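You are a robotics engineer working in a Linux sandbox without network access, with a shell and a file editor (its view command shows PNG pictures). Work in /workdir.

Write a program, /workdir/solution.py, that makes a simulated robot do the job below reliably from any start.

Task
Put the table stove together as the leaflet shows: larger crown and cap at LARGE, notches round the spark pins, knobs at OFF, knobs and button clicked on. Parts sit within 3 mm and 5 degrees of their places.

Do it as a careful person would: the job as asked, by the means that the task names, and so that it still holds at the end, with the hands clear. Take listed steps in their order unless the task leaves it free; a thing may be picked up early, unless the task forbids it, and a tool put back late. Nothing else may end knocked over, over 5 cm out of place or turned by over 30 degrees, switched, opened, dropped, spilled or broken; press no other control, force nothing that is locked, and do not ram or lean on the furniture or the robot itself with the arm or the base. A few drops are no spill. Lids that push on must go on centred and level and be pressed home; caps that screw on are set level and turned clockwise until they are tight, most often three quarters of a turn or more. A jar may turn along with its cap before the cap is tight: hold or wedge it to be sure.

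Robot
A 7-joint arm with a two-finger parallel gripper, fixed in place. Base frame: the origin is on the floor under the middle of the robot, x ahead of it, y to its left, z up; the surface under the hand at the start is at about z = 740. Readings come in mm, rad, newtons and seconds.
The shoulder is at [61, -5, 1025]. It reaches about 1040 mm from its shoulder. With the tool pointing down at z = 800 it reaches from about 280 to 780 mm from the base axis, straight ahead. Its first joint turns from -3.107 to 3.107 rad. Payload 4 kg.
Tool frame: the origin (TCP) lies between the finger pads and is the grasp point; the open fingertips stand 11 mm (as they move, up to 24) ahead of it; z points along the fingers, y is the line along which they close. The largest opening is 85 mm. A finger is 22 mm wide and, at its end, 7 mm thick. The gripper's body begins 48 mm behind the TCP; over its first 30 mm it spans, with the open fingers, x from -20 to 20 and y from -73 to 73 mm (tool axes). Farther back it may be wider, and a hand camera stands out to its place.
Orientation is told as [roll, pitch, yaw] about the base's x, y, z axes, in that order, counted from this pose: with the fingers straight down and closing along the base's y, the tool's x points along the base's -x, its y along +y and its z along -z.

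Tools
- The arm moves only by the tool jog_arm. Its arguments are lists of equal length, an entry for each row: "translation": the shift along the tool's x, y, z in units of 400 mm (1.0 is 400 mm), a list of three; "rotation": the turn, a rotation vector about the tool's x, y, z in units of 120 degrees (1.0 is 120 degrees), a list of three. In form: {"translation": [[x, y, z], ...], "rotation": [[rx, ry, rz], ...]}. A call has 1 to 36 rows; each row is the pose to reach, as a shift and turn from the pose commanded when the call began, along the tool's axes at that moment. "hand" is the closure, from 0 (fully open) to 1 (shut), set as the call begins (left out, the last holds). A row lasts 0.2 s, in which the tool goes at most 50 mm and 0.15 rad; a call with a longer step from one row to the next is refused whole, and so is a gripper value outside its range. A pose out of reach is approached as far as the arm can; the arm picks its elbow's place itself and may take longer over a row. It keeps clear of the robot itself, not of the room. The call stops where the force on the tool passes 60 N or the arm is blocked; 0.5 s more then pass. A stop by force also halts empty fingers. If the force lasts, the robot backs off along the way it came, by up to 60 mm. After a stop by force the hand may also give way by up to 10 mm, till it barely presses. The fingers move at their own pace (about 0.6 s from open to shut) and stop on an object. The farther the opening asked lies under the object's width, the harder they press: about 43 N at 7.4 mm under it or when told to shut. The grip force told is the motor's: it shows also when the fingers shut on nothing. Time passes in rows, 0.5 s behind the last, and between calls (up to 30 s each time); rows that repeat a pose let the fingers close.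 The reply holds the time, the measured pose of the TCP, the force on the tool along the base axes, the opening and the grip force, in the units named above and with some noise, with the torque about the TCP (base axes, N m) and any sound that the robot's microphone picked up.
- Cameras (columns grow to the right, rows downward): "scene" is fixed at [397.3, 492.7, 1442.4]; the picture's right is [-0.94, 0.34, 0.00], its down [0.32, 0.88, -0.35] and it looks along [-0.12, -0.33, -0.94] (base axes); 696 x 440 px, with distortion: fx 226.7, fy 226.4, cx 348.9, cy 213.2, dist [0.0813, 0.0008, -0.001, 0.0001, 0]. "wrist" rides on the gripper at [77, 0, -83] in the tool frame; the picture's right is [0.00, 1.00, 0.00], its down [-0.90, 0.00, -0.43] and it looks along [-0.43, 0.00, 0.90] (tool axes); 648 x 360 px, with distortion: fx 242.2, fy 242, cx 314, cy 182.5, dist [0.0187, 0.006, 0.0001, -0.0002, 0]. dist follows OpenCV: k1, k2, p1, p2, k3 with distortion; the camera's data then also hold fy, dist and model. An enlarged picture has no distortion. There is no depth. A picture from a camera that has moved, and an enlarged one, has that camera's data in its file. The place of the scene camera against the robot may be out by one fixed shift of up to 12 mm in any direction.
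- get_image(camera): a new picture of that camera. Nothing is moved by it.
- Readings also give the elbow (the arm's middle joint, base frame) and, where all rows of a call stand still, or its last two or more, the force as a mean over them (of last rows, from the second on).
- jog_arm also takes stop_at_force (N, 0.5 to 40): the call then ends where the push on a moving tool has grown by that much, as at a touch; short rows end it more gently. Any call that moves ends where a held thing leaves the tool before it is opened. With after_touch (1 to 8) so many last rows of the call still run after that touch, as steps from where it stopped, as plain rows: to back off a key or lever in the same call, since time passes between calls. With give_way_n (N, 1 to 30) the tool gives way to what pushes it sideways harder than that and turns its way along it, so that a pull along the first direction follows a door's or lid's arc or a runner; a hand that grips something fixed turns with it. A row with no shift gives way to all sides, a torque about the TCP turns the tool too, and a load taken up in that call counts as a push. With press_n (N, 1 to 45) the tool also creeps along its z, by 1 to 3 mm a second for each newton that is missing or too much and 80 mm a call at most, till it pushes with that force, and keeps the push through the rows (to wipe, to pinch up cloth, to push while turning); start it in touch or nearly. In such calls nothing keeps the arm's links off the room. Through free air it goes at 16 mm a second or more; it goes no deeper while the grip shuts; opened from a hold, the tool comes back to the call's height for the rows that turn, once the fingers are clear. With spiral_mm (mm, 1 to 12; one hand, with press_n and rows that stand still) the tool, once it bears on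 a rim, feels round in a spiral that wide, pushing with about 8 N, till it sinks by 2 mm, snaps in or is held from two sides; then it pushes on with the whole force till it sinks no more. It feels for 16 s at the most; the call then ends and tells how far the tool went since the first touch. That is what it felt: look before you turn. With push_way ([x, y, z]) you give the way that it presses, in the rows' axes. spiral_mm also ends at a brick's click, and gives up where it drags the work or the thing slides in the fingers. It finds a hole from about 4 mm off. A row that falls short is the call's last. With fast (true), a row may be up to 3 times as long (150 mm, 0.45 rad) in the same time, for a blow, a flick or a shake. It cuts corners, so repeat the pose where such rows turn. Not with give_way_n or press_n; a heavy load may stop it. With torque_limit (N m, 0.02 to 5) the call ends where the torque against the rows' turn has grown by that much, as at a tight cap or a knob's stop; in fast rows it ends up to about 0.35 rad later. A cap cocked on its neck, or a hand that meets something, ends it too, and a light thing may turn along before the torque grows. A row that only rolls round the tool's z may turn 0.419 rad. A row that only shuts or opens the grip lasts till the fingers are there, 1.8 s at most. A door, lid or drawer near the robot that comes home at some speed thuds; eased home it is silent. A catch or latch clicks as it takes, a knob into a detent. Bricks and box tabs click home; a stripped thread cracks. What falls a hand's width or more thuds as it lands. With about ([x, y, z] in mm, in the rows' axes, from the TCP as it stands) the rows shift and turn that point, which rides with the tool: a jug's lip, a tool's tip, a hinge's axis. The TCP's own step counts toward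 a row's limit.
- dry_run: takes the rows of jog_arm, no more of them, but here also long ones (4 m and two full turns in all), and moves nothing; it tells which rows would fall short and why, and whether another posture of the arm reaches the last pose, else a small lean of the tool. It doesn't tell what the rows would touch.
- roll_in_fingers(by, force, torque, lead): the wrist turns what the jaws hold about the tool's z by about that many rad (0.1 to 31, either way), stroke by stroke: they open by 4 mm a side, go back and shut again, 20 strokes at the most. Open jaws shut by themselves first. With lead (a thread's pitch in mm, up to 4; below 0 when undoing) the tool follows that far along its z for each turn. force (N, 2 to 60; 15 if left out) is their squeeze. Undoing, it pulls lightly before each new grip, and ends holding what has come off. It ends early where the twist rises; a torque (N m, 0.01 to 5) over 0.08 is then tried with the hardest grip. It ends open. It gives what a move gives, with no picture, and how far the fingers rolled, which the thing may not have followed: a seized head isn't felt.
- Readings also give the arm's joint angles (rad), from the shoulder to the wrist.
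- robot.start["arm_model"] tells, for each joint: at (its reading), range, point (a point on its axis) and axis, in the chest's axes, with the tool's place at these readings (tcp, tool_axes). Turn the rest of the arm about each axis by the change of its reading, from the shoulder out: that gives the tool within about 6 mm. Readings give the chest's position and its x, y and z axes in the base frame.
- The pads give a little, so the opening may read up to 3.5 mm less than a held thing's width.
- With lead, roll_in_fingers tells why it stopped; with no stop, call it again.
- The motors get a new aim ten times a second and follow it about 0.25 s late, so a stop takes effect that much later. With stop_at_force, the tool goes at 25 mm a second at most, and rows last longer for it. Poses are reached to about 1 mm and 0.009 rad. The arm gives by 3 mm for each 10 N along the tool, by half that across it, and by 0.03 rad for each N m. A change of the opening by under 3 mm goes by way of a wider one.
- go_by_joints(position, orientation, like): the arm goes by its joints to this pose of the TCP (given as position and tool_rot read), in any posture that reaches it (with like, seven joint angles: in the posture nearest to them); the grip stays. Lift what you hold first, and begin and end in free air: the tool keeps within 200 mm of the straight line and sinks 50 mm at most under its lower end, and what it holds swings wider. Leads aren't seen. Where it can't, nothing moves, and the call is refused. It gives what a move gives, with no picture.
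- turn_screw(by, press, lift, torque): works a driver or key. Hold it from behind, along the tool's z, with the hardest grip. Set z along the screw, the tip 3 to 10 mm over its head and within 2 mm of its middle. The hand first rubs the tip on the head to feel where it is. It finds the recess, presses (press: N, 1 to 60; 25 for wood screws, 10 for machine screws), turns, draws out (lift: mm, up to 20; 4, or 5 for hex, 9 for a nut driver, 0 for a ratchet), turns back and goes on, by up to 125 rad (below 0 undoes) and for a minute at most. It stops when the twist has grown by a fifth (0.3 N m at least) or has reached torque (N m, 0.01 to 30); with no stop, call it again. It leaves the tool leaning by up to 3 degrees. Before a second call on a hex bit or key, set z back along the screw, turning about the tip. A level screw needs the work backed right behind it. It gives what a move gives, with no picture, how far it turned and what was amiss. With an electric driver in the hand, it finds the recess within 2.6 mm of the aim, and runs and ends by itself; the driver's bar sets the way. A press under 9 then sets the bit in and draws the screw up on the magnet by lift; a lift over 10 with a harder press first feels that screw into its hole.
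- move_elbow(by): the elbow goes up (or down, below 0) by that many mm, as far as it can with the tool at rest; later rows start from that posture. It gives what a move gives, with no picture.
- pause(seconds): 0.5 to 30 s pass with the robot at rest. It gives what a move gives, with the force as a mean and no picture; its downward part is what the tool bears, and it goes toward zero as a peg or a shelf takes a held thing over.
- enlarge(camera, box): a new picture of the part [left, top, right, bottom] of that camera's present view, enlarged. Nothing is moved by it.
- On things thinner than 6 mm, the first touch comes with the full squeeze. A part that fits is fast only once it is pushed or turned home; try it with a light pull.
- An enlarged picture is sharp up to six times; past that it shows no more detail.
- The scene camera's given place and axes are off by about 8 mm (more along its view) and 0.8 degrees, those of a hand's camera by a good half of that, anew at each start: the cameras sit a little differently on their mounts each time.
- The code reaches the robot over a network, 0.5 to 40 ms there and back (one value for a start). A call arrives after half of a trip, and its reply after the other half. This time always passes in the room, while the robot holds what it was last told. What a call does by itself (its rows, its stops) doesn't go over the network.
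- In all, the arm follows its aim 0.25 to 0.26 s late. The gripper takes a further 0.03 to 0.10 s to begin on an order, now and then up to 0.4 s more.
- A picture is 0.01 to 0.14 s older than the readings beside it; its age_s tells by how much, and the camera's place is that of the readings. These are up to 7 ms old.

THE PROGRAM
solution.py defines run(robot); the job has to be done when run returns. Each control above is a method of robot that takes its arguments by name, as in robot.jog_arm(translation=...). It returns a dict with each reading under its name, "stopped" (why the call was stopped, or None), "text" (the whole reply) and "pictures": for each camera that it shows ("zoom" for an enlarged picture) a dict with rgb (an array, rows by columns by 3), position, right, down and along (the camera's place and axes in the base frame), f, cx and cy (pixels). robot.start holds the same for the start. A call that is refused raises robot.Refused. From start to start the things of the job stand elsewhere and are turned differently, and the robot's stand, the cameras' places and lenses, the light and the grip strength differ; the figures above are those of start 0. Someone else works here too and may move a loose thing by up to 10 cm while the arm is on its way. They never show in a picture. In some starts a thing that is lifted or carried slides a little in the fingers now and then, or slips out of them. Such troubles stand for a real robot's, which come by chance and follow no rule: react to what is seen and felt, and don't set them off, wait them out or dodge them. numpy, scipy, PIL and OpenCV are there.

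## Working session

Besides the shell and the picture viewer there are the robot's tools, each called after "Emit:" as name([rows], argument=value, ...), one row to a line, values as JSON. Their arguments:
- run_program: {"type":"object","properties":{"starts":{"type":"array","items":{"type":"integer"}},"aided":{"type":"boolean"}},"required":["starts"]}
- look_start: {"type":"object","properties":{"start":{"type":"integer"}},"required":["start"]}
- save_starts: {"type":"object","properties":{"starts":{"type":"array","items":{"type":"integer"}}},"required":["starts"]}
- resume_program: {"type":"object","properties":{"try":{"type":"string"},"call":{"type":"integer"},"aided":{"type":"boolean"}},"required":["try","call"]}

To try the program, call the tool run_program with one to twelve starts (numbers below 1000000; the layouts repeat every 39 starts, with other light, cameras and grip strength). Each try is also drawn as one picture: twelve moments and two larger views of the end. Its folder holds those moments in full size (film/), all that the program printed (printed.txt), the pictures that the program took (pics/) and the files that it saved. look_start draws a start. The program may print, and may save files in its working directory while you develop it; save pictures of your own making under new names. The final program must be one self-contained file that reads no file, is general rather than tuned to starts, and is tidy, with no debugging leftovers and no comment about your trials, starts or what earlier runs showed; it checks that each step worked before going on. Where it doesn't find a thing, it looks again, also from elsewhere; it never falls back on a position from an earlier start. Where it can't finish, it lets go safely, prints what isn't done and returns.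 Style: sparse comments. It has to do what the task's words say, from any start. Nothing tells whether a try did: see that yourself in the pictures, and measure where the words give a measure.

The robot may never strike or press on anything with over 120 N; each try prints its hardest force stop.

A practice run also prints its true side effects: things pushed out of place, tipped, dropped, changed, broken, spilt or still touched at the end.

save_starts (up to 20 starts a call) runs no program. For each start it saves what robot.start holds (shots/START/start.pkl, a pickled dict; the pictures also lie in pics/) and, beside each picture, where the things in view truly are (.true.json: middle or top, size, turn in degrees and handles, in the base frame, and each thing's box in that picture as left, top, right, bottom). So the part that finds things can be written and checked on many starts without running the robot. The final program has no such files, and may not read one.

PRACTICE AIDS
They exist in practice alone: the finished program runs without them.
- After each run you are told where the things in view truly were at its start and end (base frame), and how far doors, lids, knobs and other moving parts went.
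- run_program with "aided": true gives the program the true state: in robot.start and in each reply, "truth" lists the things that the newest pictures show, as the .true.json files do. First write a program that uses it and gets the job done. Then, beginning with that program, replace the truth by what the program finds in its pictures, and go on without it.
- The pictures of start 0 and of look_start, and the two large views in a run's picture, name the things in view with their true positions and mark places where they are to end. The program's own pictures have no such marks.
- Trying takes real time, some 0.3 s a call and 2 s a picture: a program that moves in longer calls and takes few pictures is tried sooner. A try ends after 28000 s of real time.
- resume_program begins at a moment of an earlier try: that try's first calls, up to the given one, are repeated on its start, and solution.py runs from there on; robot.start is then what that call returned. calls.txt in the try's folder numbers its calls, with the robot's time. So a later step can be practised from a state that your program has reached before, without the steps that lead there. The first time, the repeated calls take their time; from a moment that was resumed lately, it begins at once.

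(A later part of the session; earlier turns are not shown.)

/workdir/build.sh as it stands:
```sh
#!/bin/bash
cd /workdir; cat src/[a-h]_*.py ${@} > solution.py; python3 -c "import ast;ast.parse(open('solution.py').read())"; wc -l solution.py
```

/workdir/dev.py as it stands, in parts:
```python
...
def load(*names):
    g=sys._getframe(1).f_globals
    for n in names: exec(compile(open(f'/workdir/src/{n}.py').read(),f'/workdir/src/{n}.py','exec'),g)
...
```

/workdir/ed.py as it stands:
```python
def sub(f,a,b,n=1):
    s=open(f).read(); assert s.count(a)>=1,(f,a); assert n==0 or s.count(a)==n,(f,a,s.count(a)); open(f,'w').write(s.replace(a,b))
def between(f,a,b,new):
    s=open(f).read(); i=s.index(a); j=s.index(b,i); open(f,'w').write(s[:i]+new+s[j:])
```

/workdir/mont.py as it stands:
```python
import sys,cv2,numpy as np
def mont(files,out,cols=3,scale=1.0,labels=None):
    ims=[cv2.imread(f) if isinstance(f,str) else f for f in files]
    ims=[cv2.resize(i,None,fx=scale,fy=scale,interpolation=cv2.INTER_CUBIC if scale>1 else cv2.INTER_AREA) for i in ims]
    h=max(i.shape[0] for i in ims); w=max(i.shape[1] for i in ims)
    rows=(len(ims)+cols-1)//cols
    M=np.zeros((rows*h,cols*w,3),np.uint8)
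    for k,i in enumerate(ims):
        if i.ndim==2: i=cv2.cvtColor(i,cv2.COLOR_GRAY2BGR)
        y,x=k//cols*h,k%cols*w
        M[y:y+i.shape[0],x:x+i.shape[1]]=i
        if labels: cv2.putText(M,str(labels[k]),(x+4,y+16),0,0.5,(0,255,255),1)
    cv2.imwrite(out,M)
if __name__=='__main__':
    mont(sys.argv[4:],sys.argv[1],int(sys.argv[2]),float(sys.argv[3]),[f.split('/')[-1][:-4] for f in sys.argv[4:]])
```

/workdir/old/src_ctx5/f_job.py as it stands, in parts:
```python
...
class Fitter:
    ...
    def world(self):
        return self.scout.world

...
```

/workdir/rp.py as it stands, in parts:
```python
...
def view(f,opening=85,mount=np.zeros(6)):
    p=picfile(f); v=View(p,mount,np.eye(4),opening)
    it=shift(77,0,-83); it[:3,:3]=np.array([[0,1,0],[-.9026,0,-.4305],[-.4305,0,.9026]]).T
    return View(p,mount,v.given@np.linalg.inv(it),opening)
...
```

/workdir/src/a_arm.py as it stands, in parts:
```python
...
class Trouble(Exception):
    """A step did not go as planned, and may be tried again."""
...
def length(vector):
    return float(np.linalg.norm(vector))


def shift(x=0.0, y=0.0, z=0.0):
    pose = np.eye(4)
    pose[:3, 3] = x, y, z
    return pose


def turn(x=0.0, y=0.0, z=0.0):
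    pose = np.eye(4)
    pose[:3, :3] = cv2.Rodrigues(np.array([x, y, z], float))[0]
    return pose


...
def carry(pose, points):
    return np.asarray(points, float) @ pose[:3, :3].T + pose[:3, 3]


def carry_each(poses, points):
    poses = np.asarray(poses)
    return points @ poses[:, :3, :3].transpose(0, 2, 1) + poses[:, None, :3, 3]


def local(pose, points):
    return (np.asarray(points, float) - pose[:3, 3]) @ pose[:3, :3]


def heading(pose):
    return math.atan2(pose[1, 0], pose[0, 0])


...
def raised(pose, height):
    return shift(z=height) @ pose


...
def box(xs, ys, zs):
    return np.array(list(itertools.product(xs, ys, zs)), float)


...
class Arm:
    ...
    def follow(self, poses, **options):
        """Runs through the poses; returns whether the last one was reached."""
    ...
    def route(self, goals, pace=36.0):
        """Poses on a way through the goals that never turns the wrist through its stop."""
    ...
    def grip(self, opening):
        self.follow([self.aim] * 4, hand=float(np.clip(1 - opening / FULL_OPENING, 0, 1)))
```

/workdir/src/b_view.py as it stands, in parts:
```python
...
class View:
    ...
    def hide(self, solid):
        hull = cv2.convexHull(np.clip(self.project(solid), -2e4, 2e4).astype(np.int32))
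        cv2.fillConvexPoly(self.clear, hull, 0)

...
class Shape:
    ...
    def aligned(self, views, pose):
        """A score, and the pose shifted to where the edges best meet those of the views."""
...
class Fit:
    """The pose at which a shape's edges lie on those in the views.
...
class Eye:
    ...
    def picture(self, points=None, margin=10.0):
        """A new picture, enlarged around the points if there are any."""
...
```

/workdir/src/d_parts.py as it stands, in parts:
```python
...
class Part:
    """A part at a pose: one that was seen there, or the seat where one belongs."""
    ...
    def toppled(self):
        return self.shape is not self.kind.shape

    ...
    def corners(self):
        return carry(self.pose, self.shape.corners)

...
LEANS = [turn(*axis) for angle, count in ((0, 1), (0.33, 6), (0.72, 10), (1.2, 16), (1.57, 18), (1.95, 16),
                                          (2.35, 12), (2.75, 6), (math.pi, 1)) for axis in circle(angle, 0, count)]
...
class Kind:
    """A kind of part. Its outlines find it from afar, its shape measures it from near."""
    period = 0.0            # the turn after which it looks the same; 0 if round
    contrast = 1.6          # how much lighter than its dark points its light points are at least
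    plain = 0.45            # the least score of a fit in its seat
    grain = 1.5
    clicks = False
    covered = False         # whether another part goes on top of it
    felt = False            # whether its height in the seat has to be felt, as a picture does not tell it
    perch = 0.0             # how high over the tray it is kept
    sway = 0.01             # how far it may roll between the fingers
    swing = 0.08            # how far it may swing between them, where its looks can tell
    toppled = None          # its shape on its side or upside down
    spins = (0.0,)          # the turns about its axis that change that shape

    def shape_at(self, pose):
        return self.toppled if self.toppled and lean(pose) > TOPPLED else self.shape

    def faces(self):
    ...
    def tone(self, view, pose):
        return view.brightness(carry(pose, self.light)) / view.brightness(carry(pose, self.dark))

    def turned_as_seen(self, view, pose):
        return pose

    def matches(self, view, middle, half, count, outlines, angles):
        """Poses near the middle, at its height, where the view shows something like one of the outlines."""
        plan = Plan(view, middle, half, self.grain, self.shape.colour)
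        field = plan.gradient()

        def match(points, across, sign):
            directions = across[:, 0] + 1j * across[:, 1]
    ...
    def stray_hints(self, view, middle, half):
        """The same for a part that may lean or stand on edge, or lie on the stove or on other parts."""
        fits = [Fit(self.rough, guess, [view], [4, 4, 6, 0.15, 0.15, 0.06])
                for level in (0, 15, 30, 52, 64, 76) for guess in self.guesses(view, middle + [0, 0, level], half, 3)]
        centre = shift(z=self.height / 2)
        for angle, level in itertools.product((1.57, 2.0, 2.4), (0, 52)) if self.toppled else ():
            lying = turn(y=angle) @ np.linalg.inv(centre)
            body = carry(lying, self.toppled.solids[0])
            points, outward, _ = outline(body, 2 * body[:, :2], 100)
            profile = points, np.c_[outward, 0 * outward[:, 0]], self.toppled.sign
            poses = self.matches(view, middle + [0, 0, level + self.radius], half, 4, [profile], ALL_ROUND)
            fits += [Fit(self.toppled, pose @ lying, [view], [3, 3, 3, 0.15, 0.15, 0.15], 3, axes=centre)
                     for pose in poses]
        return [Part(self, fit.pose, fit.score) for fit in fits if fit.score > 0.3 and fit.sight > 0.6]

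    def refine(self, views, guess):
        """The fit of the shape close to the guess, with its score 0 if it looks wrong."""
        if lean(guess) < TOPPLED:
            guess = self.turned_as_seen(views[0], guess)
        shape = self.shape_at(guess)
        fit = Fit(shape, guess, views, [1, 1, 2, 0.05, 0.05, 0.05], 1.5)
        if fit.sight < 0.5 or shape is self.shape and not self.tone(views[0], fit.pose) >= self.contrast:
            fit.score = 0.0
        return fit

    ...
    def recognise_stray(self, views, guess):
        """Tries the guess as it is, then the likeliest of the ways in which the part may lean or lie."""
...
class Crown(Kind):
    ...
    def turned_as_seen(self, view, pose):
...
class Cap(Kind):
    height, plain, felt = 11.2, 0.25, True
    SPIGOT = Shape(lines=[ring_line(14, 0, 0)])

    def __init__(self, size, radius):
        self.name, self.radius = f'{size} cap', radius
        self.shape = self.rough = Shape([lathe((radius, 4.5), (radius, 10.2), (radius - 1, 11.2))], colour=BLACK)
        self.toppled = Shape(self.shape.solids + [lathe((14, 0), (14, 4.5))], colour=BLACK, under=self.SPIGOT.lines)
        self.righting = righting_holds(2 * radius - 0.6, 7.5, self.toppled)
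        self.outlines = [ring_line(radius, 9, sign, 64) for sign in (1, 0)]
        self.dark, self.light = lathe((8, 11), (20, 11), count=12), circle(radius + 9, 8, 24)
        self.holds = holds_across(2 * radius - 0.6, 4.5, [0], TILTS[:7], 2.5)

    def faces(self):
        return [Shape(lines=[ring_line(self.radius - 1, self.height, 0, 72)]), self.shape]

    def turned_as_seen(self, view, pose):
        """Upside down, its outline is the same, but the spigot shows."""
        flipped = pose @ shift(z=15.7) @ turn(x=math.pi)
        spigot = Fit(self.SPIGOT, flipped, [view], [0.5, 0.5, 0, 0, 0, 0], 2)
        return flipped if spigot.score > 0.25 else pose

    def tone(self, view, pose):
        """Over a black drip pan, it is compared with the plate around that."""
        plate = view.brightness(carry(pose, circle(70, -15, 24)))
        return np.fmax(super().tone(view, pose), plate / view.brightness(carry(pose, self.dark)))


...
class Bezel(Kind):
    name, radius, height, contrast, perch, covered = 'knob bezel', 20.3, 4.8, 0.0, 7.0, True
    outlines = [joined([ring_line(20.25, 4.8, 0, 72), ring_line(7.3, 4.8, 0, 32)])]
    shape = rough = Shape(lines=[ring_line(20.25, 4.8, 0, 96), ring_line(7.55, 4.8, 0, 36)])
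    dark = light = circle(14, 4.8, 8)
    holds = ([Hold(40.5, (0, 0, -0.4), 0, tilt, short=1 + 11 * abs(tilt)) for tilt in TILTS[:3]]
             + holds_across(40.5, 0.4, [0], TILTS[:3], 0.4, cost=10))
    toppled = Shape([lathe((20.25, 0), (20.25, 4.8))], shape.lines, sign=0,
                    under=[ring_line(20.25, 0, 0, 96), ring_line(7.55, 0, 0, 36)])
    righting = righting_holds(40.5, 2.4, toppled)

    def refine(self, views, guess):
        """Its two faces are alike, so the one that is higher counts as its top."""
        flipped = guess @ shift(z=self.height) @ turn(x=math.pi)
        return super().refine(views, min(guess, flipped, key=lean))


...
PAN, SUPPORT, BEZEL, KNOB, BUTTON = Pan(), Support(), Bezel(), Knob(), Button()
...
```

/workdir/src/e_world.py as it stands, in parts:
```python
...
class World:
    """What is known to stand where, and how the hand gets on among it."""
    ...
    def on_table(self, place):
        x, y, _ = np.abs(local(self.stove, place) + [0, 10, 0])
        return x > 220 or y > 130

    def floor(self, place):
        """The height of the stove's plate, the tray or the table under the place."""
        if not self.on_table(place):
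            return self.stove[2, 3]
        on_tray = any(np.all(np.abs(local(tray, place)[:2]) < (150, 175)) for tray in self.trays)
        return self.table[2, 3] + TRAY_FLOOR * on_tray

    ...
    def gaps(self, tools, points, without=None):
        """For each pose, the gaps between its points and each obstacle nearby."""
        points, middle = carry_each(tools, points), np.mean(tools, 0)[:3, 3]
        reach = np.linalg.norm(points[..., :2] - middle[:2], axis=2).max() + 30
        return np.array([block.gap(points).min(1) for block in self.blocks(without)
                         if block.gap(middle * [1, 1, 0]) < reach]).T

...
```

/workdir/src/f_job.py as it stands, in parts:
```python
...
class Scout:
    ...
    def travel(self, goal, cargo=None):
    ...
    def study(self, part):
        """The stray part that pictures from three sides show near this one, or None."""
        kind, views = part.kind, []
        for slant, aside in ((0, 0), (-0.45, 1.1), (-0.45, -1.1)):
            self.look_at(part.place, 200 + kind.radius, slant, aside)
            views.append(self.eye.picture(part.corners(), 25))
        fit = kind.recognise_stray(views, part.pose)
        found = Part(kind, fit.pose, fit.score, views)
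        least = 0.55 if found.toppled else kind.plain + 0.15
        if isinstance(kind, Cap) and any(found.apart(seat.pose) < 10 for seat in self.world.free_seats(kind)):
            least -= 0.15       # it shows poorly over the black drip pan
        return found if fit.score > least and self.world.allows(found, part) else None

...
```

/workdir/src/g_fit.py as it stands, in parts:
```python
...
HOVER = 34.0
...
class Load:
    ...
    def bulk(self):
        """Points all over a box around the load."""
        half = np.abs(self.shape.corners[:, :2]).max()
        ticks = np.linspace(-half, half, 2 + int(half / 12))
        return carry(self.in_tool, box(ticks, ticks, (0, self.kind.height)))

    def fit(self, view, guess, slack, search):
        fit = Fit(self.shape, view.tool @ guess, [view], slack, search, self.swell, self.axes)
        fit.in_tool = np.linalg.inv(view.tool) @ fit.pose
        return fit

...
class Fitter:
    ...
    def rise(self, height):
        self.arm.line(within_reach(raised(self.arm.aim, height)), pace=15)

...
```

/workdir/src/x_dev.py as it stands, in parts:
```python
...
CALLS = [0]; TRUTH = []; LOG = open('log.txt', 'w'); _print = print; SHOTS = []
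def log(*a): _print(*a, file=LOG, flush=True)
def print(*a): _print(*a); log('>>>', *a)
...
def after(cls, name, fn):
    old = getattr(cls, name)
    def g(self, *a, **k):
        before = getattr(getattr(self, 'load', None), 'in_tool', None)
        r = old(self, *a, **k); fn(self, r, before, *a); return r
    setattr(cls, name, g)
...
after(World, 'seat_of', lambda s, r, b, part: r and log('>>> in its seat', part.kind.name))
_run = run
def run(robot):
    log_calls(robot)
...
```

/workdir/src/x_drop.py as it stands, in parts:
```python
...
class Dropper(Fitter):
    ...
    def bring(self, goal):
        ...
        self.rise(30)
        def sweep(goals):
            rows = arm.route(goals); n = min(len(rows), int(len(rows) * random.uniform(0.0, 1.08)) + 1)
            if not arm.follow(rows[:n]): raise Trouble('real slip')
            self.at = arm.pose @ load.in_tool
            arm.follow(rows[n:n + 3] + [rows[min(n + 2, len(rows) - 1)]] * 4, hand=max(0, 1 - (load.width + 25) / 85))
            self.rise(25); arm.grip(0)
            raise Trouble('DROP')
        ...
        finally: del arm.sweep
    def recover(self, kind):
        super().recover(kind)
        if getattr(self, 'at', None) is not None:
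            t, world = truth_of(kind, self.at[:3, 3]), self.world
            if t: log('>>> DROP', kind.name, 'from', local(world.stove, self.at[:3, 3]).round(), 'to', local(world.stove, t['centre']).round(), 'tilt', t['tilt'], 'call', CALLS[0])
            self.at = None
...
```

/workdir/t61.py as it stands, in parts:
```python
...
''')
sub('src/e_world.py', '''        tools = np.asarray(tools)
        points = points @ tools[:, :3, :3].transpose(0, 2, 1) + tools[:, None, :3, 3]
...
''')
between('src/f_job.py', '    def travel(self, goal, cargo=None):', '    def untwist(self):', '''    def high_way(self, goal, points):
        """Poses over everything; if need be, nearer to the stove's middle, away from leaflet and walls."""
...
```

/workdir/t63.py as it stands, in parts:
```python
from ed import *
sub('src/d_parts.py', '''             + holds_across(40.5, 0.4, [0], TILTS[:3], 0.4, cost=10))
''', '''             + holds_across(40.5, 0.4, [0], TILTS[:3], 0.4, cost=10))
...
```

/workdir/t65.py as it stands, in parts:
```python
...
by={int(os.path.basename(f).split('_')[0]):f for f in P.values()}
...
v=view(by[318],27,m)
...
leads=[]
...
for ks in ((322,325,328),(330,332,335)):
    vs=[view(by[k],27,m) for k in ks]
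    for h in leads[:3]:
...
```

```bash
cd /workdir; cat > t66.py <<'EOF'
from ed import *
f='src/d_parts.py'
sub(f,'''    perch = 0.0             # how high over the tray it is kept
''','''    thin = False            # whether, seen edge-on, it looks like any bar or rim
    perch = 0.0             # how high over the tray it is kept
''')
sub(f,'''    def turned_as_seen(self, view, pose):
        return pose

''','''    def turned_as_seen(self, view, pose):
        return pose

    def shows(self, views, fit, sight):
        """Whether the views show enough of the part, as it was fitted, to tell it by."""
        eyes = local(fit.pose, [view.eye for view in views])
        return fit.sight > sight and (not self.thin or any(abs(eye[2]) > 0.25 * length(eye) for eye in eyes))

''')
sub(f,'''for fit in fits if fit.score > 0.3 and fit.sight > 0.6]''','''for fit in fits if fit.score > 0.3 and self.shows([view], fit, 0.6)]''')
sub(f,'''        if fit.sight < 0.5 or shape is self.shape and not self.tone(views[0], fit.pose) >= self.contrast:
''','''        toned = shape is self.toppled or self.tone(views[0], fit.pose) >= self.contrast
        if not (toned and self.shows(views, fit, 0.5)):
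''')
sub(f,'''    height, plain, felt = 11.2, 0.25, True
''','''    height, plain, felt, thin = 11.2, 0.25, True, True
''')
sub(f,'''    name, radius, height, contrast, perch, covered = 'knob bezel', 20.3, 4.8, 0.0, 7.0, True
''','''    name, radius, height, contrast, perch, covered, thin = 'knob bezel', 20.3, 4.8, 0.0, 7.0, True, True
''')
sub('src/e_world.py','''    def floor(self, place):
''','''    def screen(self, place):
        """The piece of the stove's plate that may hide something at the place on the table."""
        near = local(self.stove, place) + box((-120, 120), (-120, 120), (0,))
        return carry(self.stove, np.clip(near, (-220, -140, 0), (220, 120, 0)))

    def floor(self, place):
''')
sub('src/f_job.py','''            views.append(self.eye.picture(part.corners(), 25))
''','''            views.append(self.eye.picture(part.corners(), 25))
            if self.world.on_table(part.middle):
                views[-1].hide(self.world.screen(part.middle))
''')
EOF
python3 t66.py; sed -i 's/    vs=\[view(by\[k\],27,m) for k in ks\]/    vs=[view(by[k],27,m) for k in ks]; [v.hide(World(st,1).screen(leads[0].middle)) for v in vs]/' t65.py; python3 t65.py; python3 t64.py | head -36
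```

```text
[243.1 -87.6 -18.8] -> [227.4 -86.3 -33. ] 90 0.79
[237.  -86.8 -27.8] -> [230.4 -86.  -33.1] 25 0.74
[227.6 -85.1 -42.1] -> [227.2 -86.3 -33.2] 90 0.79
[233.5 -86.5 -28.3] -> [227.3 -86.3 -33.1] 90 0.79
[229.5 -86.8 -31.1] -> [230.4 -86.  -33.2] 25 0.75
(322, 325, 328) [227.4 -86.3 -33. ] 90 -> [226.1 -86.5 -34.9] 90 0.67 [0.7 0.7 0.6] 2.8
(322, 325, 328) [230.4 -86.  -33.1] 25 -> [223.  -86.  -25.7] 90 0.42 [0.4 0.7 0.2] 2.8
(322, 325, 328) [227.2 -86.3 -33.2] 90 -> [226.1 -86.5 -35.1] 90 0.65 [0.6 0.7 0.6] 2.8
(330, 332, 335) [227.4 -86.3 -33. ] 90 -> [226.2 -86.4 -34.6] 90 0.64 [0.7 0.6 0.6] 2.9
(330, 332, 335) [230.4 -86.  -33.1] 25 -> [218.9 -87.7 -36.9] 87 0.33 [0.3 0.3] 3.0
(330, 332, 335) [227.2 -86.3 -33.2] 90 -> [226.2 -86.4 -34.6] 90 0.64 [0.7 0.6 0.6] 2.8
314
   [259.6 -56.3   6.4] 19 0.52
   [ 222.  -106.9  -50. ] 6 0.5
   [242.6 -73.5 -18.6] 19 0.49
   [ 301.9 -100.4  -34.1] 12 0.49
   [ 295.3 -111.6  -48.4] 12 0.47
   [256.5 100.2 -29.7] 76 0.45
   [230.1 -82.4 -32.2] 15 0.44
   [271.8 -44.6  23.4] 111 0.4
   [299.8 -43.2 -33.4] 5 0.4
   [229.9 -87.4 -32.7] 117 0.38
318
   [243.1 -87.6 -18.8] 16 0.64
   [237.  -86.8 -27.8] 13 0.63
   [142.1   4.3  27.2] 3 0.55
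   [227.6 -85.1 -42.1] 11 0.55
   [ 297.4 -114.4  -49.2] 3 0.52
   [131.4   8.3  19.1] 3 0.52
   [ 300.5 -114.5  -41. ] 8 0.51
   [255.5 -87.9   6.1] 7 0.49
   [233.5 -86.5 -28.3] 136 0.47
   [229.5 -86.8 -31.1] 124 0.46
338
   [ 278.3 -112.1  -35.1] 3 0.48
   [ 298.8 -115.4  -48.7] 7 0.47
   [272.5 -51.1 -31.8] 120 0.4
   [ 213.6 -100.    15.9] 2 0.36
   [ 279.3 -108.2  -30.6] 133 0.36
   [ 258.4 -108.   -20.6] 4 0.34
   [ 226.8 -102.8    6.2] 5 0.34
   [208.2 -94.   19.9] 142 0.33
   [151.8 -27.6  21.4] 112 0.33
   [196.7 -97.   28.1] 3 0.32
(319,) [243.1 -87.6 -18.8] -> [227.4 -86.3 -33. ] 90 0.79 [0.8] 1.1
(319,) [237.  -86.8 -27.8] -> [230.4 -86.  -33.1] 25 0.74 [0.7] 1.1
(319,) [227.6 -85.1 -42.1] -> [227.2 -86.3 -33.2] 90 0.79 [0.8] 1.1
```

```bash
cd /workdir; cat >> t65.py <<'EOF'
vs=[view(by[k],27,m) for k in (322,325,328)]; [v.hide(World(st,1).screen(leads[0].middle)) for v in vs]
true=BEZEL.recognise_stray(vs,leads[0].pose).pose
guess=leads[1].pose; self=BEZEL
middle = shift(*carry(guess, [0, 0, self.height / 2]))
R=[]
for tilt in LEANS[17:]:
    pose=middle @ turn(z=heading(guess)) @ tilt @ shift(z=-self.height / 2)
    s,p=BEZEL.toppled.aligned(vs,pose)
    R.append((s,math.degrees(math.acos(min(1,abs(pose[:3,2]@true[:3,2])))),local(st,Part(BEZEL,p).middle),[round(BEZEL.toppled.aligned([v],pose)[0],2) for v in vs],p))
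R.sort(key=lambda r:-r[0])
for k,r in enumerate(R):
    if k<8 or r[1]<23:
        pose=r[4]
        for search in np.clip(self.radius / np.array([7, 14, 28]), 2, 6):
            plumb = np.linalg.inv(pose) @ shift(*carry(pose, [0, 0, self.height / 2]))
            pose = Fit(BEZEL.toppled, pose, vs, [search, search, 8, 0.15, 0.15, 0.15], search, axes=plumb).pose
        f=BEZEL.refine(vs,pose)
        print(k,round(r[0],2),round(r[1]),r[2],r[3],'->',round(f.score,2),local(st,Part(BEZEL,f.pose).middle))
EOF
python3 t65.py | tail -22
```

```text
[243.1 -87.6 -18.8] -> [227.4 -86.3 -33. ] 90 0.79
[237.  -86.8 -27.8] -> [230.4 -86.  -33.1] 25 0.74
[227.6 -85.1 -42.1] -> [227.2 -86.3 -33.2] 90 0.79
[233.5 -86.5 -28.3] -> [227.3 -86.3 -33.1] 90 0.79
[229.5 -86.8 -31.1] -> [230.4 -86.  -33.2] 25 0.75
(322, 325, 328) [227.4 -86.3 -33. ] 90 -> [226.1 -86.5 -34.9] 90 0.67 [0.7 0.7 0.6] 2.7
(322, 325, 328) [230.4 -86.  -33.1] 25 -> [223.  -86.  -25.7] 90 0.42 [0.4 0.7 0.2] 2.8
(322, 325, 328) [227.2 -86.3 -33.2] 90 -> [226.1 -86.5 -35.1] 90 0.65 [0.6 0.7 0.6] 2.7
(330, 332, 335) [227.4 -86.3 -33. ] 90 -> [226.2 -86.4 -34.6] 90 0.64 [0.7 0.6 0.6] 2.7
(330, 332, 335) [230.4 -86.  -33.1] 25 -> [218.9 -87.7 -36.9] 87 0.33 [0.3 0.3] 2.8
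(330, 332, 335) [227.2 -86.3 -33.2] 90 -> [226.2 -86.4 -34.6] 90 0.64 [0.7 0.6 0.6] 2.7
0 2.62 0 [221.1 -89.  -33.5] [np.float64(0.9), np.float64(0.84), np.float64(0.89)] -> 0.38 [223.1 -86.1 -26.2]
1 2.61 0 [221.1 -89.  -33.7] [np.float64(0.9), np.float64(0.8), np.float64(0.9)] -> 0.38 [221.5 -87.2 -35.4]
2 2.47 22 [230.3 -89.1 -13.8] [np.float64(0.79), np.float64(0.86), np.float64(0.82)] -> 0.37 [231.9 -89.  -11.2]
3 2.46 21 [229.6 -90.4 -17.2] [np.float64(0.78), np.float64(0.86), np.float64(0.82)] -> 0.34 [231.7 -89.6  -9.9]
4 2.38 20 [222.1 -87.5 -25.3] [np.float64(0.84), np.float64(0.78), np.float64(0.76)] -> 0.22 [222.7 -87.2 -23.3]
5 2.38 21 [230.3 -90.8 -56.4] [np.float64(0.8), np.float64(0.72), np.float64(0.86)] -> 0.18 [231.1 -93.3 -55.8]
6 2.37 20 [223.3 -87.3 -29.6] [np.float64(0.83), np.float64(0.79), np.float64(0.76)] -> 0.23 [223.8 -86.5 -28.2]
7 2.37 22 [229.1 -91.  -56.4] [np.float64(0.79), np.float64(0.72), np.float64(0.86)] -> 0.18 [230.4 -95.3 -59.4]
11 2.33 20 [224.  -86.7 -19.7] [np.float64(0.77), np.float64(0.78), np.float64(0.78)] -> 0.22 [223.  -88.7 -20.8]
13 2.31 20 [224.1 -87.1 -23. ] [np.float64(0.77), np.float64(0.77), np.float64(0.77)] -> 0.24 [224.1 -88.3 -25.2]
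```

```bash
cd /workdir; cat > t67.py <<'EOF'
from ed import *
between('src/x_drop.py','        def sweep(goals):','    def recover(self, kind):','''        legs = []
        arm.sweep = legs.append
        try: self.scout.travel(raised(goal @ load.tool, HOVER), load.bulk())
        finally: del arm.sweep
        if len(legs) > 1: arm.sweep(legs[0])
        rows = arm.route([g for leg in legs[len(legs) > 1:] for g in leg]); n = min(len(rows), int(len(rows) * random.uniform(0.0, 1.08)) + 1)
        if not arm.follow(rows[:n]): raise Trouble('real slip')
        self.at = arm.pose @ load.in_tool
        arm.follow(rows[n:n + 3] + [rows[min(n + 2, len(rows) - 1)]] * 4, hand=max(0, 1 - (load.width + 25) / 85))
        self.rise(25); arm.grip(0)
        raise Trouble('DROP')
''')
sub('src/x_dev.py','''_run = run
''','''def way_log(s, r, b, goal, points):
    if r is None: log('>>> high way', CALLS[0]); return
    w = s.world; low = carry_each(r, points)[..., 2].min(1)
    log('low way', [int(z - w.floor(t[:3, 3])) for z, t in zip(low, r)][::3], 'gap', w.gaps(r, points).min().round())
after(Scout, 'low_way', way_log)
_run = run
''')
EOF
python3 t67.py; ./build.sh src/x_dev.py
```

```text
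2050 solution.py
```

Emit:
run_program(starts=[160,163,166,167], aided=true)

```text
start 160: the program ran to its end; ended at 517 s after 377 calls; force stops 0; side effects: none; picture: runs/041_start160/film.png
truly, at the start (base frame, mm): table stove middle [410.0, 80.0, 780.0], turned -90.0 degrees; drip pan middle [304.0, 475.0, 751.0], turned 91.0 degrees; large notched crown middle [636.0, 385.0, 750.0], turned 154.0 degrees; large flame cap middle [443.0, 377.0, 750.0], turned -90.0 degrees; square pan support middle [491.0, 527.0, 767.0], turned -90.0 degrees; knob bezel middle [355.0, 370.0, 753.0], turned -90.0 degrees; drip pan middle [311.0, -390.0, 751.0], turned -90.0 degrees; small notched crown middle [626.0, -177.0, 750.0], turned -34.0 degrees; small flame cap middle [447.0, -194.0, 750.0], turned 138.0 degrees; square pan support middle [491.0, -367.0, 767.0], turned -90.0 degrees; knob bezel middle [355.0, -210.0, 753.0], turned -90.0 degrees; pointer knob middle [293.0, 378.0, 756.0], turned -67.0 degrees; pointer knob middle [299.0, -219.0, 756.0], turned 118.0 degrees; spark button middle [380.0, -297.0, 751.0], turned -137.0 degrees; large burner tray middle [415.0, 475.0, 745.0], turned -90.0 degrees; stove leaflet middle [760.0, 110.0, 873.0], turned -86.0 degrees
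truly, at the end (base frame, mm): table stove middle [410.0, 80.0, 780.0], turned -90.0 degrees; drip pan middle [430.0, 190.0, 802.0], turned 80.0 degrees; large notched crown middle [430.0, 190.0, 813.0], turned -180.0 degrees; large flame cap middle [430.0, 191.0, 825.0], turned -118.0 degrees; square pan support middle [430.0, 191.0, 818.0], turned -90.0 degrees; knob bezel middle [303.0, 190.0, 797.0], turned -49.0 degrees; drip pan middle [430.0, -30.0, 802.0], turned 60.0 degrees; small notched crown middle [431.0, -30.0, 813.0], turned -180.0 degrees; small flame cap middle [431.0, -29.0, 825.0], turned -134.0 degrees; square pan support middle [430.0, -29.0, 818.0], turned -90.0 degrees; knob bezel middle [302.0, -30.0, 797.0], turned -100.0 degrees; pointer knob middle [303.0, 190.0, 813.0], turned -90.0 degrees; pointer knob middle [303.0, -30.0, 813.0], turned -90.0 degrees; spark button middle [303.0, 80.0, 805.0], turned -77.0 degrees; stove leaflet middle [760.0, 110.0, 873.0], turned -86.0 degrees
Trying again: the drip pan is not between the fingers.
Trying again: the arm was stopped on its way: stopped in row 8: the held thing left the tool; the commanded pose is now the measured one.
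The stove is put together.

start 163: the program ran to its end; ended at 464 s after 340 calls; force stops 0; side effects: none; picture: runs/041_start163/film.png
truly, at the start (base frame, mm): table stove middle [475.0, 35.0, 780.0], turned -89.0 degrees; drip pan middle [364.0, 464.0, 751.0], turned -45.0 degrees; large notched crown middle [608.0, 337.0, 754.0], turned 135.0 degrees; large flame cap middle [493.0, 327.0, 750.0], turned -90.0 degrees; square pan support middle [541.0, 477.0, 767.0], turned -90.0 degrees; knob bezel middle [405.0, 320.0, 753.0], turned -90.0 degrees; drip pan middle [361.0, -424.0, 751.0], turned 109.0 degrees; small notched crown middle [585.0, -267.0, 754.0], turned -145.0 degrees; small flame cap middle [493.0, -267.0, 750.0], turned -90.0 degrees; square pan support middle [541.0, -417.0, 767.0], turned -90.0 degrees; knob bezel middle [405.0, -260.0, 753.0], turned -90.0 degrees; pointer knob middle [288.0, 150.0, 752.0], turned 75.0 degrees; pointer knob middle [284.0, -113.0, 752.0], turned -151.0 degrees; spark button middle [304.0, -311.0, 751.0], turned 42.0 degrees; small burner tray middle [465.0, -365.0, 745.0], turned -90.0 degrees; stove leaflet middle [754.0, 43.0, 873.0], turned -92.0 degrees
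truly, at the end (base frame, mm): table stove middle [475.0, 35.0, 780.0], turned -89.0 degrees; drip pan middle [494.0, 146.0, 802.0], turned -85.0 degrees; large notched crown middle [493.0, 146.0, 813.0], turned -176.0 degrees; large flame cap middle [494.0, 147.0, 825.0], turned -129.0 degrees; square pan support middle [493.0, 147.0, 818.0], turned -89.0 degrees; knob bezel middle [367.0, 144.0, 797.0], turned -158.0 degrees; drip pan middle [497.0, -74.0, 802.0], turned 108.0 degrees; small notched crown middle [497.0, -74.0, 813.0], turned -179.0 degrees; small flame cap middle [497.0, -73.0, 825.0], turned -49.0 degrees; square pan support middle [497.0, -74.0, 818.0], turned -89.0 degrees; knob bezel middle [370.0, -76.0, 797.0], turned -9.0 degrees; pointer knob middle [367.0, 144.0, 813.0], turned -89.0 degrees; pointer knob middle [369.0, -76.0, 813.0], turned -89.0 degrees; spark button middle [368.0, 34.0, 805.0], turned 125.0 degrees; stove leaflet middle [754.0, 43.0, 873.0], turned -92.0 degrees
The stove is put together.

start 166: the program ran to its end; ended at 474 s after 354 calls; force stops 0; side effects: none; picture: runs/041_start166/film.png
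truly, at the start (base frame, mm): table stove middle [411.0, 136.0, 780.0], turned -89.0 degrees; drip pan middle [311.0, 600.0, 751.0], turned -90.0 degrees; large notched crown middle [615.0, 398.0, 751.0], turned -26.0 degrees; large flame cap middle [441.0, 443.0, 750.0], turned 98.0 degrees; square pan support middle [491.0, 577.0, 767.0], turned -90.0 degrees; knob bezel middle [355.0, 420.0, 753.0], turned -90.0 degrees; drip pan middle [311.0, -340.0, 751.0], turned -90.0 degrees; small notched crown middle [633.0, -155.0, 750.0], turned -49.0 degrees; small flame cap middle [497.0, -176.0, 750.0], turned -52.0 degrees; square pan support middle [506.0, -388.0, 766.0], turned -11.0 degrees; knob bezel middle [355.0, -160.0, 753.0], turned -90.0 degrees; pointer knob middle [351.0, 489.0, 756.0], turned 118.0 degrees; pointer knob middle [287.0, -160.0, 756.0], turned -60.0 degrees; spark button middle [342.0, -256.0, 751.0], turned 25.0 degrees; small burner tray middle [415.0, -265.0, 745.0], turned -90.0 degrees
truly, at the end (base frame, mm): table stove middle [411.0, 136.0, 780.0], turned -89.0 degrees; drip pan middle [430.0, 246.0, 802.0], turned 172.0 degrees; large notched crown middle [429.0, 247.0, 813.0], turned -179.0 degrees; large flame cap middle [429.0, 247.0, 825.0], turned 78.0 degrees; square pan support middle [430.0, 247.0, 818.0], turned -179.0 degrees; knob bezel middle [303.0, 244.0, 797.0], turned -139.0 degrees; drip pan middle [433.0, 27.0, 802.0], turned 41.0 degrees; small notched crown middle [433.0, 26.0, 813.0], turned -179.0 degrees; small flame cap middle [433.0, 27.0, 825.0], turned -23.0 degrees; square pan support middle [433.0, 26.0, 818.0], turned 1.0 degrees; knob bezel middle [306.0, 25.0, 797.0], turned -89.0 degrees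; pointer knob middle [302.0, 244.0, 813.0], turned -89.0 degrees; pointer knob middle [306.0, 24.0, 813.0], turned -89.0 degrees; spark button middle [304.0, 134.0, 805.0], turned 96.0 degrees; stove leaflet middle [730.0, 133.0, 873.0], turned -90.0 degrees
The stove is put together.

start 167: the program ran to its end; ended at 547 s after 369 calls; force stops 0; side effects: none; picture: runs/041_start167/film.png
truly, at the start (base frame, mm): table stove middle [449.0, -68.0, 780.0], turned -93.0 degrees; drip pan middle [361.0, 400.0, 751.0], turned -90.0 degrees; large notched crown middle [657.0, 217.0, 751.0], turned -56.0 degrees; large flame cap middle [493.0, 227.0, 750.0], turned -90.0 degrees; square pan support middle [541.0, 377.0, 767.0], turned -90.0 degrees; knob bezel middle [405.0, 220.0, 753.0], turned -90.0 degrees; drip pan middle [361.0, -540.0, 751.0], turned -90.0 degrees; small notched crown middle [664.0, -338.0, 751.0], turned 69.0 degrees; small flame cap middle [493.0, -367.0, 750.0], turned -90.0 degrees; square pan support middle [541.0, -517.0, 767.0], turned -90.0 degrees; knob bezel middle [405.0, -360.0, 753.0], turned -90.0 degrees; pointer knob middle [354.0, 296.0, 756.0], turned 86.0 degrees; pointer knob middle [311.0, -338.0, 756.0], turned -40.0 degrees; spark button middle [425.0, -454.0, 751.0], turned 59.0 degrees; small burner tray middle [465.0, -465.0, 745.0], turned -90.0 degrees
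truly, at the end (base frame, mm): table stove middle [449.0, -68.0, 780.0], turned -93.0 degrees; drip pan middle [474.0, 41.0, 802.0], turned -123.0 degrees; large notched crown middle [474.0, 42.0, 813.0], turned 177.0 degrees; large flame cap middle [474.0, 42.0, 825.0], turned -133.0 degrees; square pan support middle [475.0, 40.0, 818.0], turned -93.0 degrees; knob bezel middle [337.0, -172.0, 797.0], turned -171.0 degrees; drip pan middle [463.0, -178.0, 802.0], turned 27.0 degrees; small notched crown middle [463.0, -178.0, 813.0], turned 178.0 degrees; small flame cap middle [463.0, -178.0, 825.0], turned -64.0 degrees; square pan support middle [463.0, -178.0, 818.0], turned -93.0 degrees; knob bezel middle [347.0, 48.0, 797.0], turned -33.0 degrees; pointer knob middle [347.0, 47.0, 813.0], turned -92.0 degrees; pointer knob middle [336.0, -172.0, 813.0], turned -93.0 degrees; spark button middle [342.0, -63.0, 805.0], turned 81.0 degrees; stove leaflet middle [806.0, -76.0, 873.0], turned -91.0 degrees
Trying again: the pan support slipped out of the fingers.
The stove is put together.
```

```bash
cd /workdir; for r in runs/041_*; do echo $r; grep -E '>>>|low way|cpu' $r/log.txt | cut -c1-170; done
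```

```text
runs/041_start160
>>> Trying again: the drip pan is not between the fingers.
>>> search drip pan level
low way [61, 61, 61, 61, 65, 65, 65, 85, 40, 40, 40, 41] gap 26.0
low way [61, 61, 61, 61, 61, 61, 61, 61, 61, 61, 61, 61, 61, 61, 65, 65, 65, 69, 69, 15, 15, 15, 15, 23, 31, 41, 41, 41, 41, 40, 40, 40, 40, 41] gap 28.0
low way [109, 124, 116, 91, 69, 69, 69, 21, 28, 28, 30, 40, 40, 42] gap 26.0
low way [64, 64, 64, 64, 64, 64, 69, 69, 69, 69, 69, 69, 69, 69, 69, 15, 20, 28, 28, 28, 28, 28, 31, 31, 31, 38, 40, 41, 41, 41, 41] gap 28.0
low way [61, 65, 65, 82, 34, 43, 43, 46] gap 26.0
low way [61, 65, 65, 65, 69, 72, 80, 28, 28, 35, 42, 43, 43, 43, 43, 43, 43, 43, 43, 43, 46, 54] gap 28.0
low way [61, 61, 61, 61, 61, 65, 69, 28, 50, 50, 50, 50, 50, 50, 50] gap 29.0
>>> Trying again: the arm was stopped on its way: stopped in row 8: the held thing left the tool; the commanded pose is now the measured one.
>>> search pan support misses
>>> search pan support level
low way [61, 65, 69, 28, 50, 50, 50, 50, 50, 50, 50] gap 26.0
low way [61, 61, 61, 61, 65, 69, 28, 50, 50, 50, 50, 50] gap 29.0
low way [47, 68, 88, 92, 37, 39, 57, 60] gap 28.0
low way [47, 70, 92, 38, 38, 58, 61, 59] gap 26.0
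low way [40, 52, 65, 69, 15, 15, 15, 31, 31, 35] gap 25.0
low way [40, 43, 49, 54, 60, 65, 65, 65, 65, 65, 69, 69, 69, 69, 69, 15, 21, 26, 32, 38, 38, 38, 38, 38, 38, 38, 38, 42, 47, 53, 59, 61, 61, 57, 51] gap 26.0
low way [29, 28, 28, 28, 37, 60, 84, 92, 38, 38, 53, 61, 61, 61, 45, 38, 35, 36] gap 26.0
>>> The stove is put together.
cpu 50.08740552 calls 377
runs/041_start163
low way [61, 61, 61, 61, 61, 61, 65, 69, 14, 17, 40, 40, 40, 40, 40] gap 26.0
low way [61, 61, 61, 61, 61, 61, 65, 65, 65, 72, 95, 40, 40, 41] gap 26.0
low way [61, 65, 65, 69, 14, 28, 30, 40, 40, 40] gap 28.0
low way [61, 65, 65, 69, 20, 28, 30, 40, 40] gap 26.0
low way [61, 65, 65, 75, 28, 43, 43, 43, 46] gap 25.0
low way [61, 61, 65, 69, 28, 43, 43, 43, 43] gap 28.0
low way [61, 61, 61, 61, 61, 65, 69, 28, 50, 50, 50, 50, 50, 50, 50] gap 28.0
low way [61, 61, 61, 61, 61, 61, 65, 69, 28, 50, 50, 50, 50, 50, 50, 50] gap 26.0
low way [44, 59, 72, 86, 92, 37, 37, 37, 41, 55, 60, 60, 60, 60, 58] gap 27.0
low way [40, 52, 65, 75, 92, 92, 38, 38, 38, 38, 38, 43, 52, 57, 60, 61, 61, 61, 61] gap 26.0
low way [69, 69, 69, 69, 70, 72, 74, 74, 74, 74, 76, 77, 79, 81, 83, 85, 85, 86, 86, 86, 86, 86, 86, 31, 31, 31, 31, 31, 31, 31, 31, 31, 31, 31, 31, 32, 34, 36, 38] gap 2
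low way [63, 69, 69, 69, 70, 74, 80, 86, 86, 86, 31, 31, 31, 31, 31, 35] gap 26.0
low way [30, 28, 28, 55, 69, 15, 17, 17, 26, 43, 45, 45, 45, 45, 44, 39, 31, 31, 36] gap 27.0
>>> The stove is put together.
cpu 39.020659907 calls 340
runs/041_start166
low way [61, 61, 61, 61, 61, 61, 61, 61, 65, 65, 65, 69, 15, 15, 22, 35, 40, 40, 40, 40] gap 27.0
low way [61, 61, 61, 61, 61, 61, 61, 61, 61, 61, 61, 61, 61, 65, 65, 69, 69, 15, 15, 15, 15, 18, 30, 36, 40, 40, 40, 40, 40, 40] gap 27.0
low way [81, 75, 67, 64, 64, 64, 65, 67, 68, 68, 68, 68, 69, 69, 74, 27, 27, 28, 28, 28, 28, 30, 30, 31, 31, 35, 40, 40, 41, 41] gap 28.0
low way [66, 66, 66, 66, 66, 64, 64, 69, 69, 69, 69, 69, 69, 69, 69, 15, 15, 22, 28, 28, 28, 28, 31, 31, 41, 41, 41, 41] gap 27.0
low way [61, 61, 64, 65, 69, 28, 42, 42, 43, 43, 54] gap 26.0
low way [61, 61, 65, 65, 69, 24, 32, 43, 43, 43, 51] gap 26.0
low way [61, 61, 61, 61, 61, 65, 65, 65, 80, 95, 100, 100, 100, 100, 104, 50, 50, 50, 50] gap 29.0
>>> high way 209
low way [44, 66, 88, 92, 38, 38, 39, 55, 60, 60, 60] gap 27.0
low way [44, 65, 89, 92, 37, 38, 55, 60, 59] gap 25.0
low way [40, 40, 40, 40, 40, 40, 40, 40, 40, 42, 50, 57, 65, 65, 73, 84, 92, 92, 38, 38, 38, 38, 38, 38, 38, 38, 38, 38, 38, 38, 38, 38] gap 25.0
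low way [40, 65, 69, 15, 15, 31, 31] gap 26.0
low way [29, 28, 28, 28, 28, 50, 65, 89, 38, 38, 45, 58, 61, 58, 44, 37, 35, 36] gap 26.0
>>> The stove is put together.
cpu 37.491719416 calls 354
runs/041_start167
low way [61, 61, 61, 61, 61, 61, 69, 14, 14, 30, 40, 40, 40] gap 25.0
low way [61, 61, 61, 61, 61, 61, 61, 61, 61, 61, 61, 65, 65, 69, 69, 15, 15, 15, 30, 40, 40, 40, 40, 40, 41] gap 26.0
low way [64, 64, 64, 61, 61, 62, 63, 67, 68, 68, 69, 15, 15, 16, 27, 28, 28, 28, 31, 31, 31, 40, 41, 41, 41] gap 29.0
low way [64, 64, 64, 61, 64, 64, 65, 65, 67, 68, 68, 69, 69, 19, 28, 28, 28, 30, 31, 31, 33, 40, 41, 41] gap 28.0
low way [61, 65, 65, 69, 28, 43, 43, 43, 43, 57] gap 27.0
low way [61, 65, 65, 74, 29, 43, 43, 49] gap 27.0
low way [61, 61, 61, 61, 61, 65, 65, 75, 34, 50, 50, 50, 50, 50, 50] gap 26.0
>>> Trying again: the pan support slipped out of the fingers.
>>> search pan support stray
>>> in its seat pan support
low way [61, 61, 61, 61, 61, 65, 69, 20, 33, 50, 50, 50, 50, 50, 50] gap 25.0
low way [42, 65, 92, 92, 38, 45, 61, 61, 61, 61, 61, 45, 38, 38, 38, 38, 45, 61] gap 26.0
low way [50, 78, 92, 38, 51, 61, 61, 61, 61, 61, 47, 38, 38, 38, 38, 38, 48, 61, 61] gap 27.0
low way [40, 40, 40, 40, 40, 40, 40, 40, 40, 40, 40, 40, 44, 50, 56, 61, 65, 65, 65, 65, 65, 69, 69, 69, 16, 22, 28, 34, 37, 38, 38, 38, 38, 38, 38, 41, 47, 53, 59, 61, 6
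low way [56, 65, 69, 69, 69, 15, 15, 19, 31, 31, 31] gap 25.0
low way [29, 28, 28, 28, 28, 35, 55, 71, 88, 38, 38, 38, 56, 61, 61, 61, 61, 45, 38, 38, 33] gap 26.0
>>> The stove is put together.
cpu 79.436448045 calls 369
```

```bash
cd /workdir; sed -i 's/^CHANCE = .*/CHANCE = dict(pan=.3, crown=.5, cap=.6, support=.3, bezel=.9, knob=.7, button=1)/' src/x_drop.py; ./build.sh src/x_drop.py src/x_dev.py; ./build.sh src/x_dev.py src/x_drop.py; cp -r src old/src_042
```

```text
2088 solution.py
2088 solution.py
```

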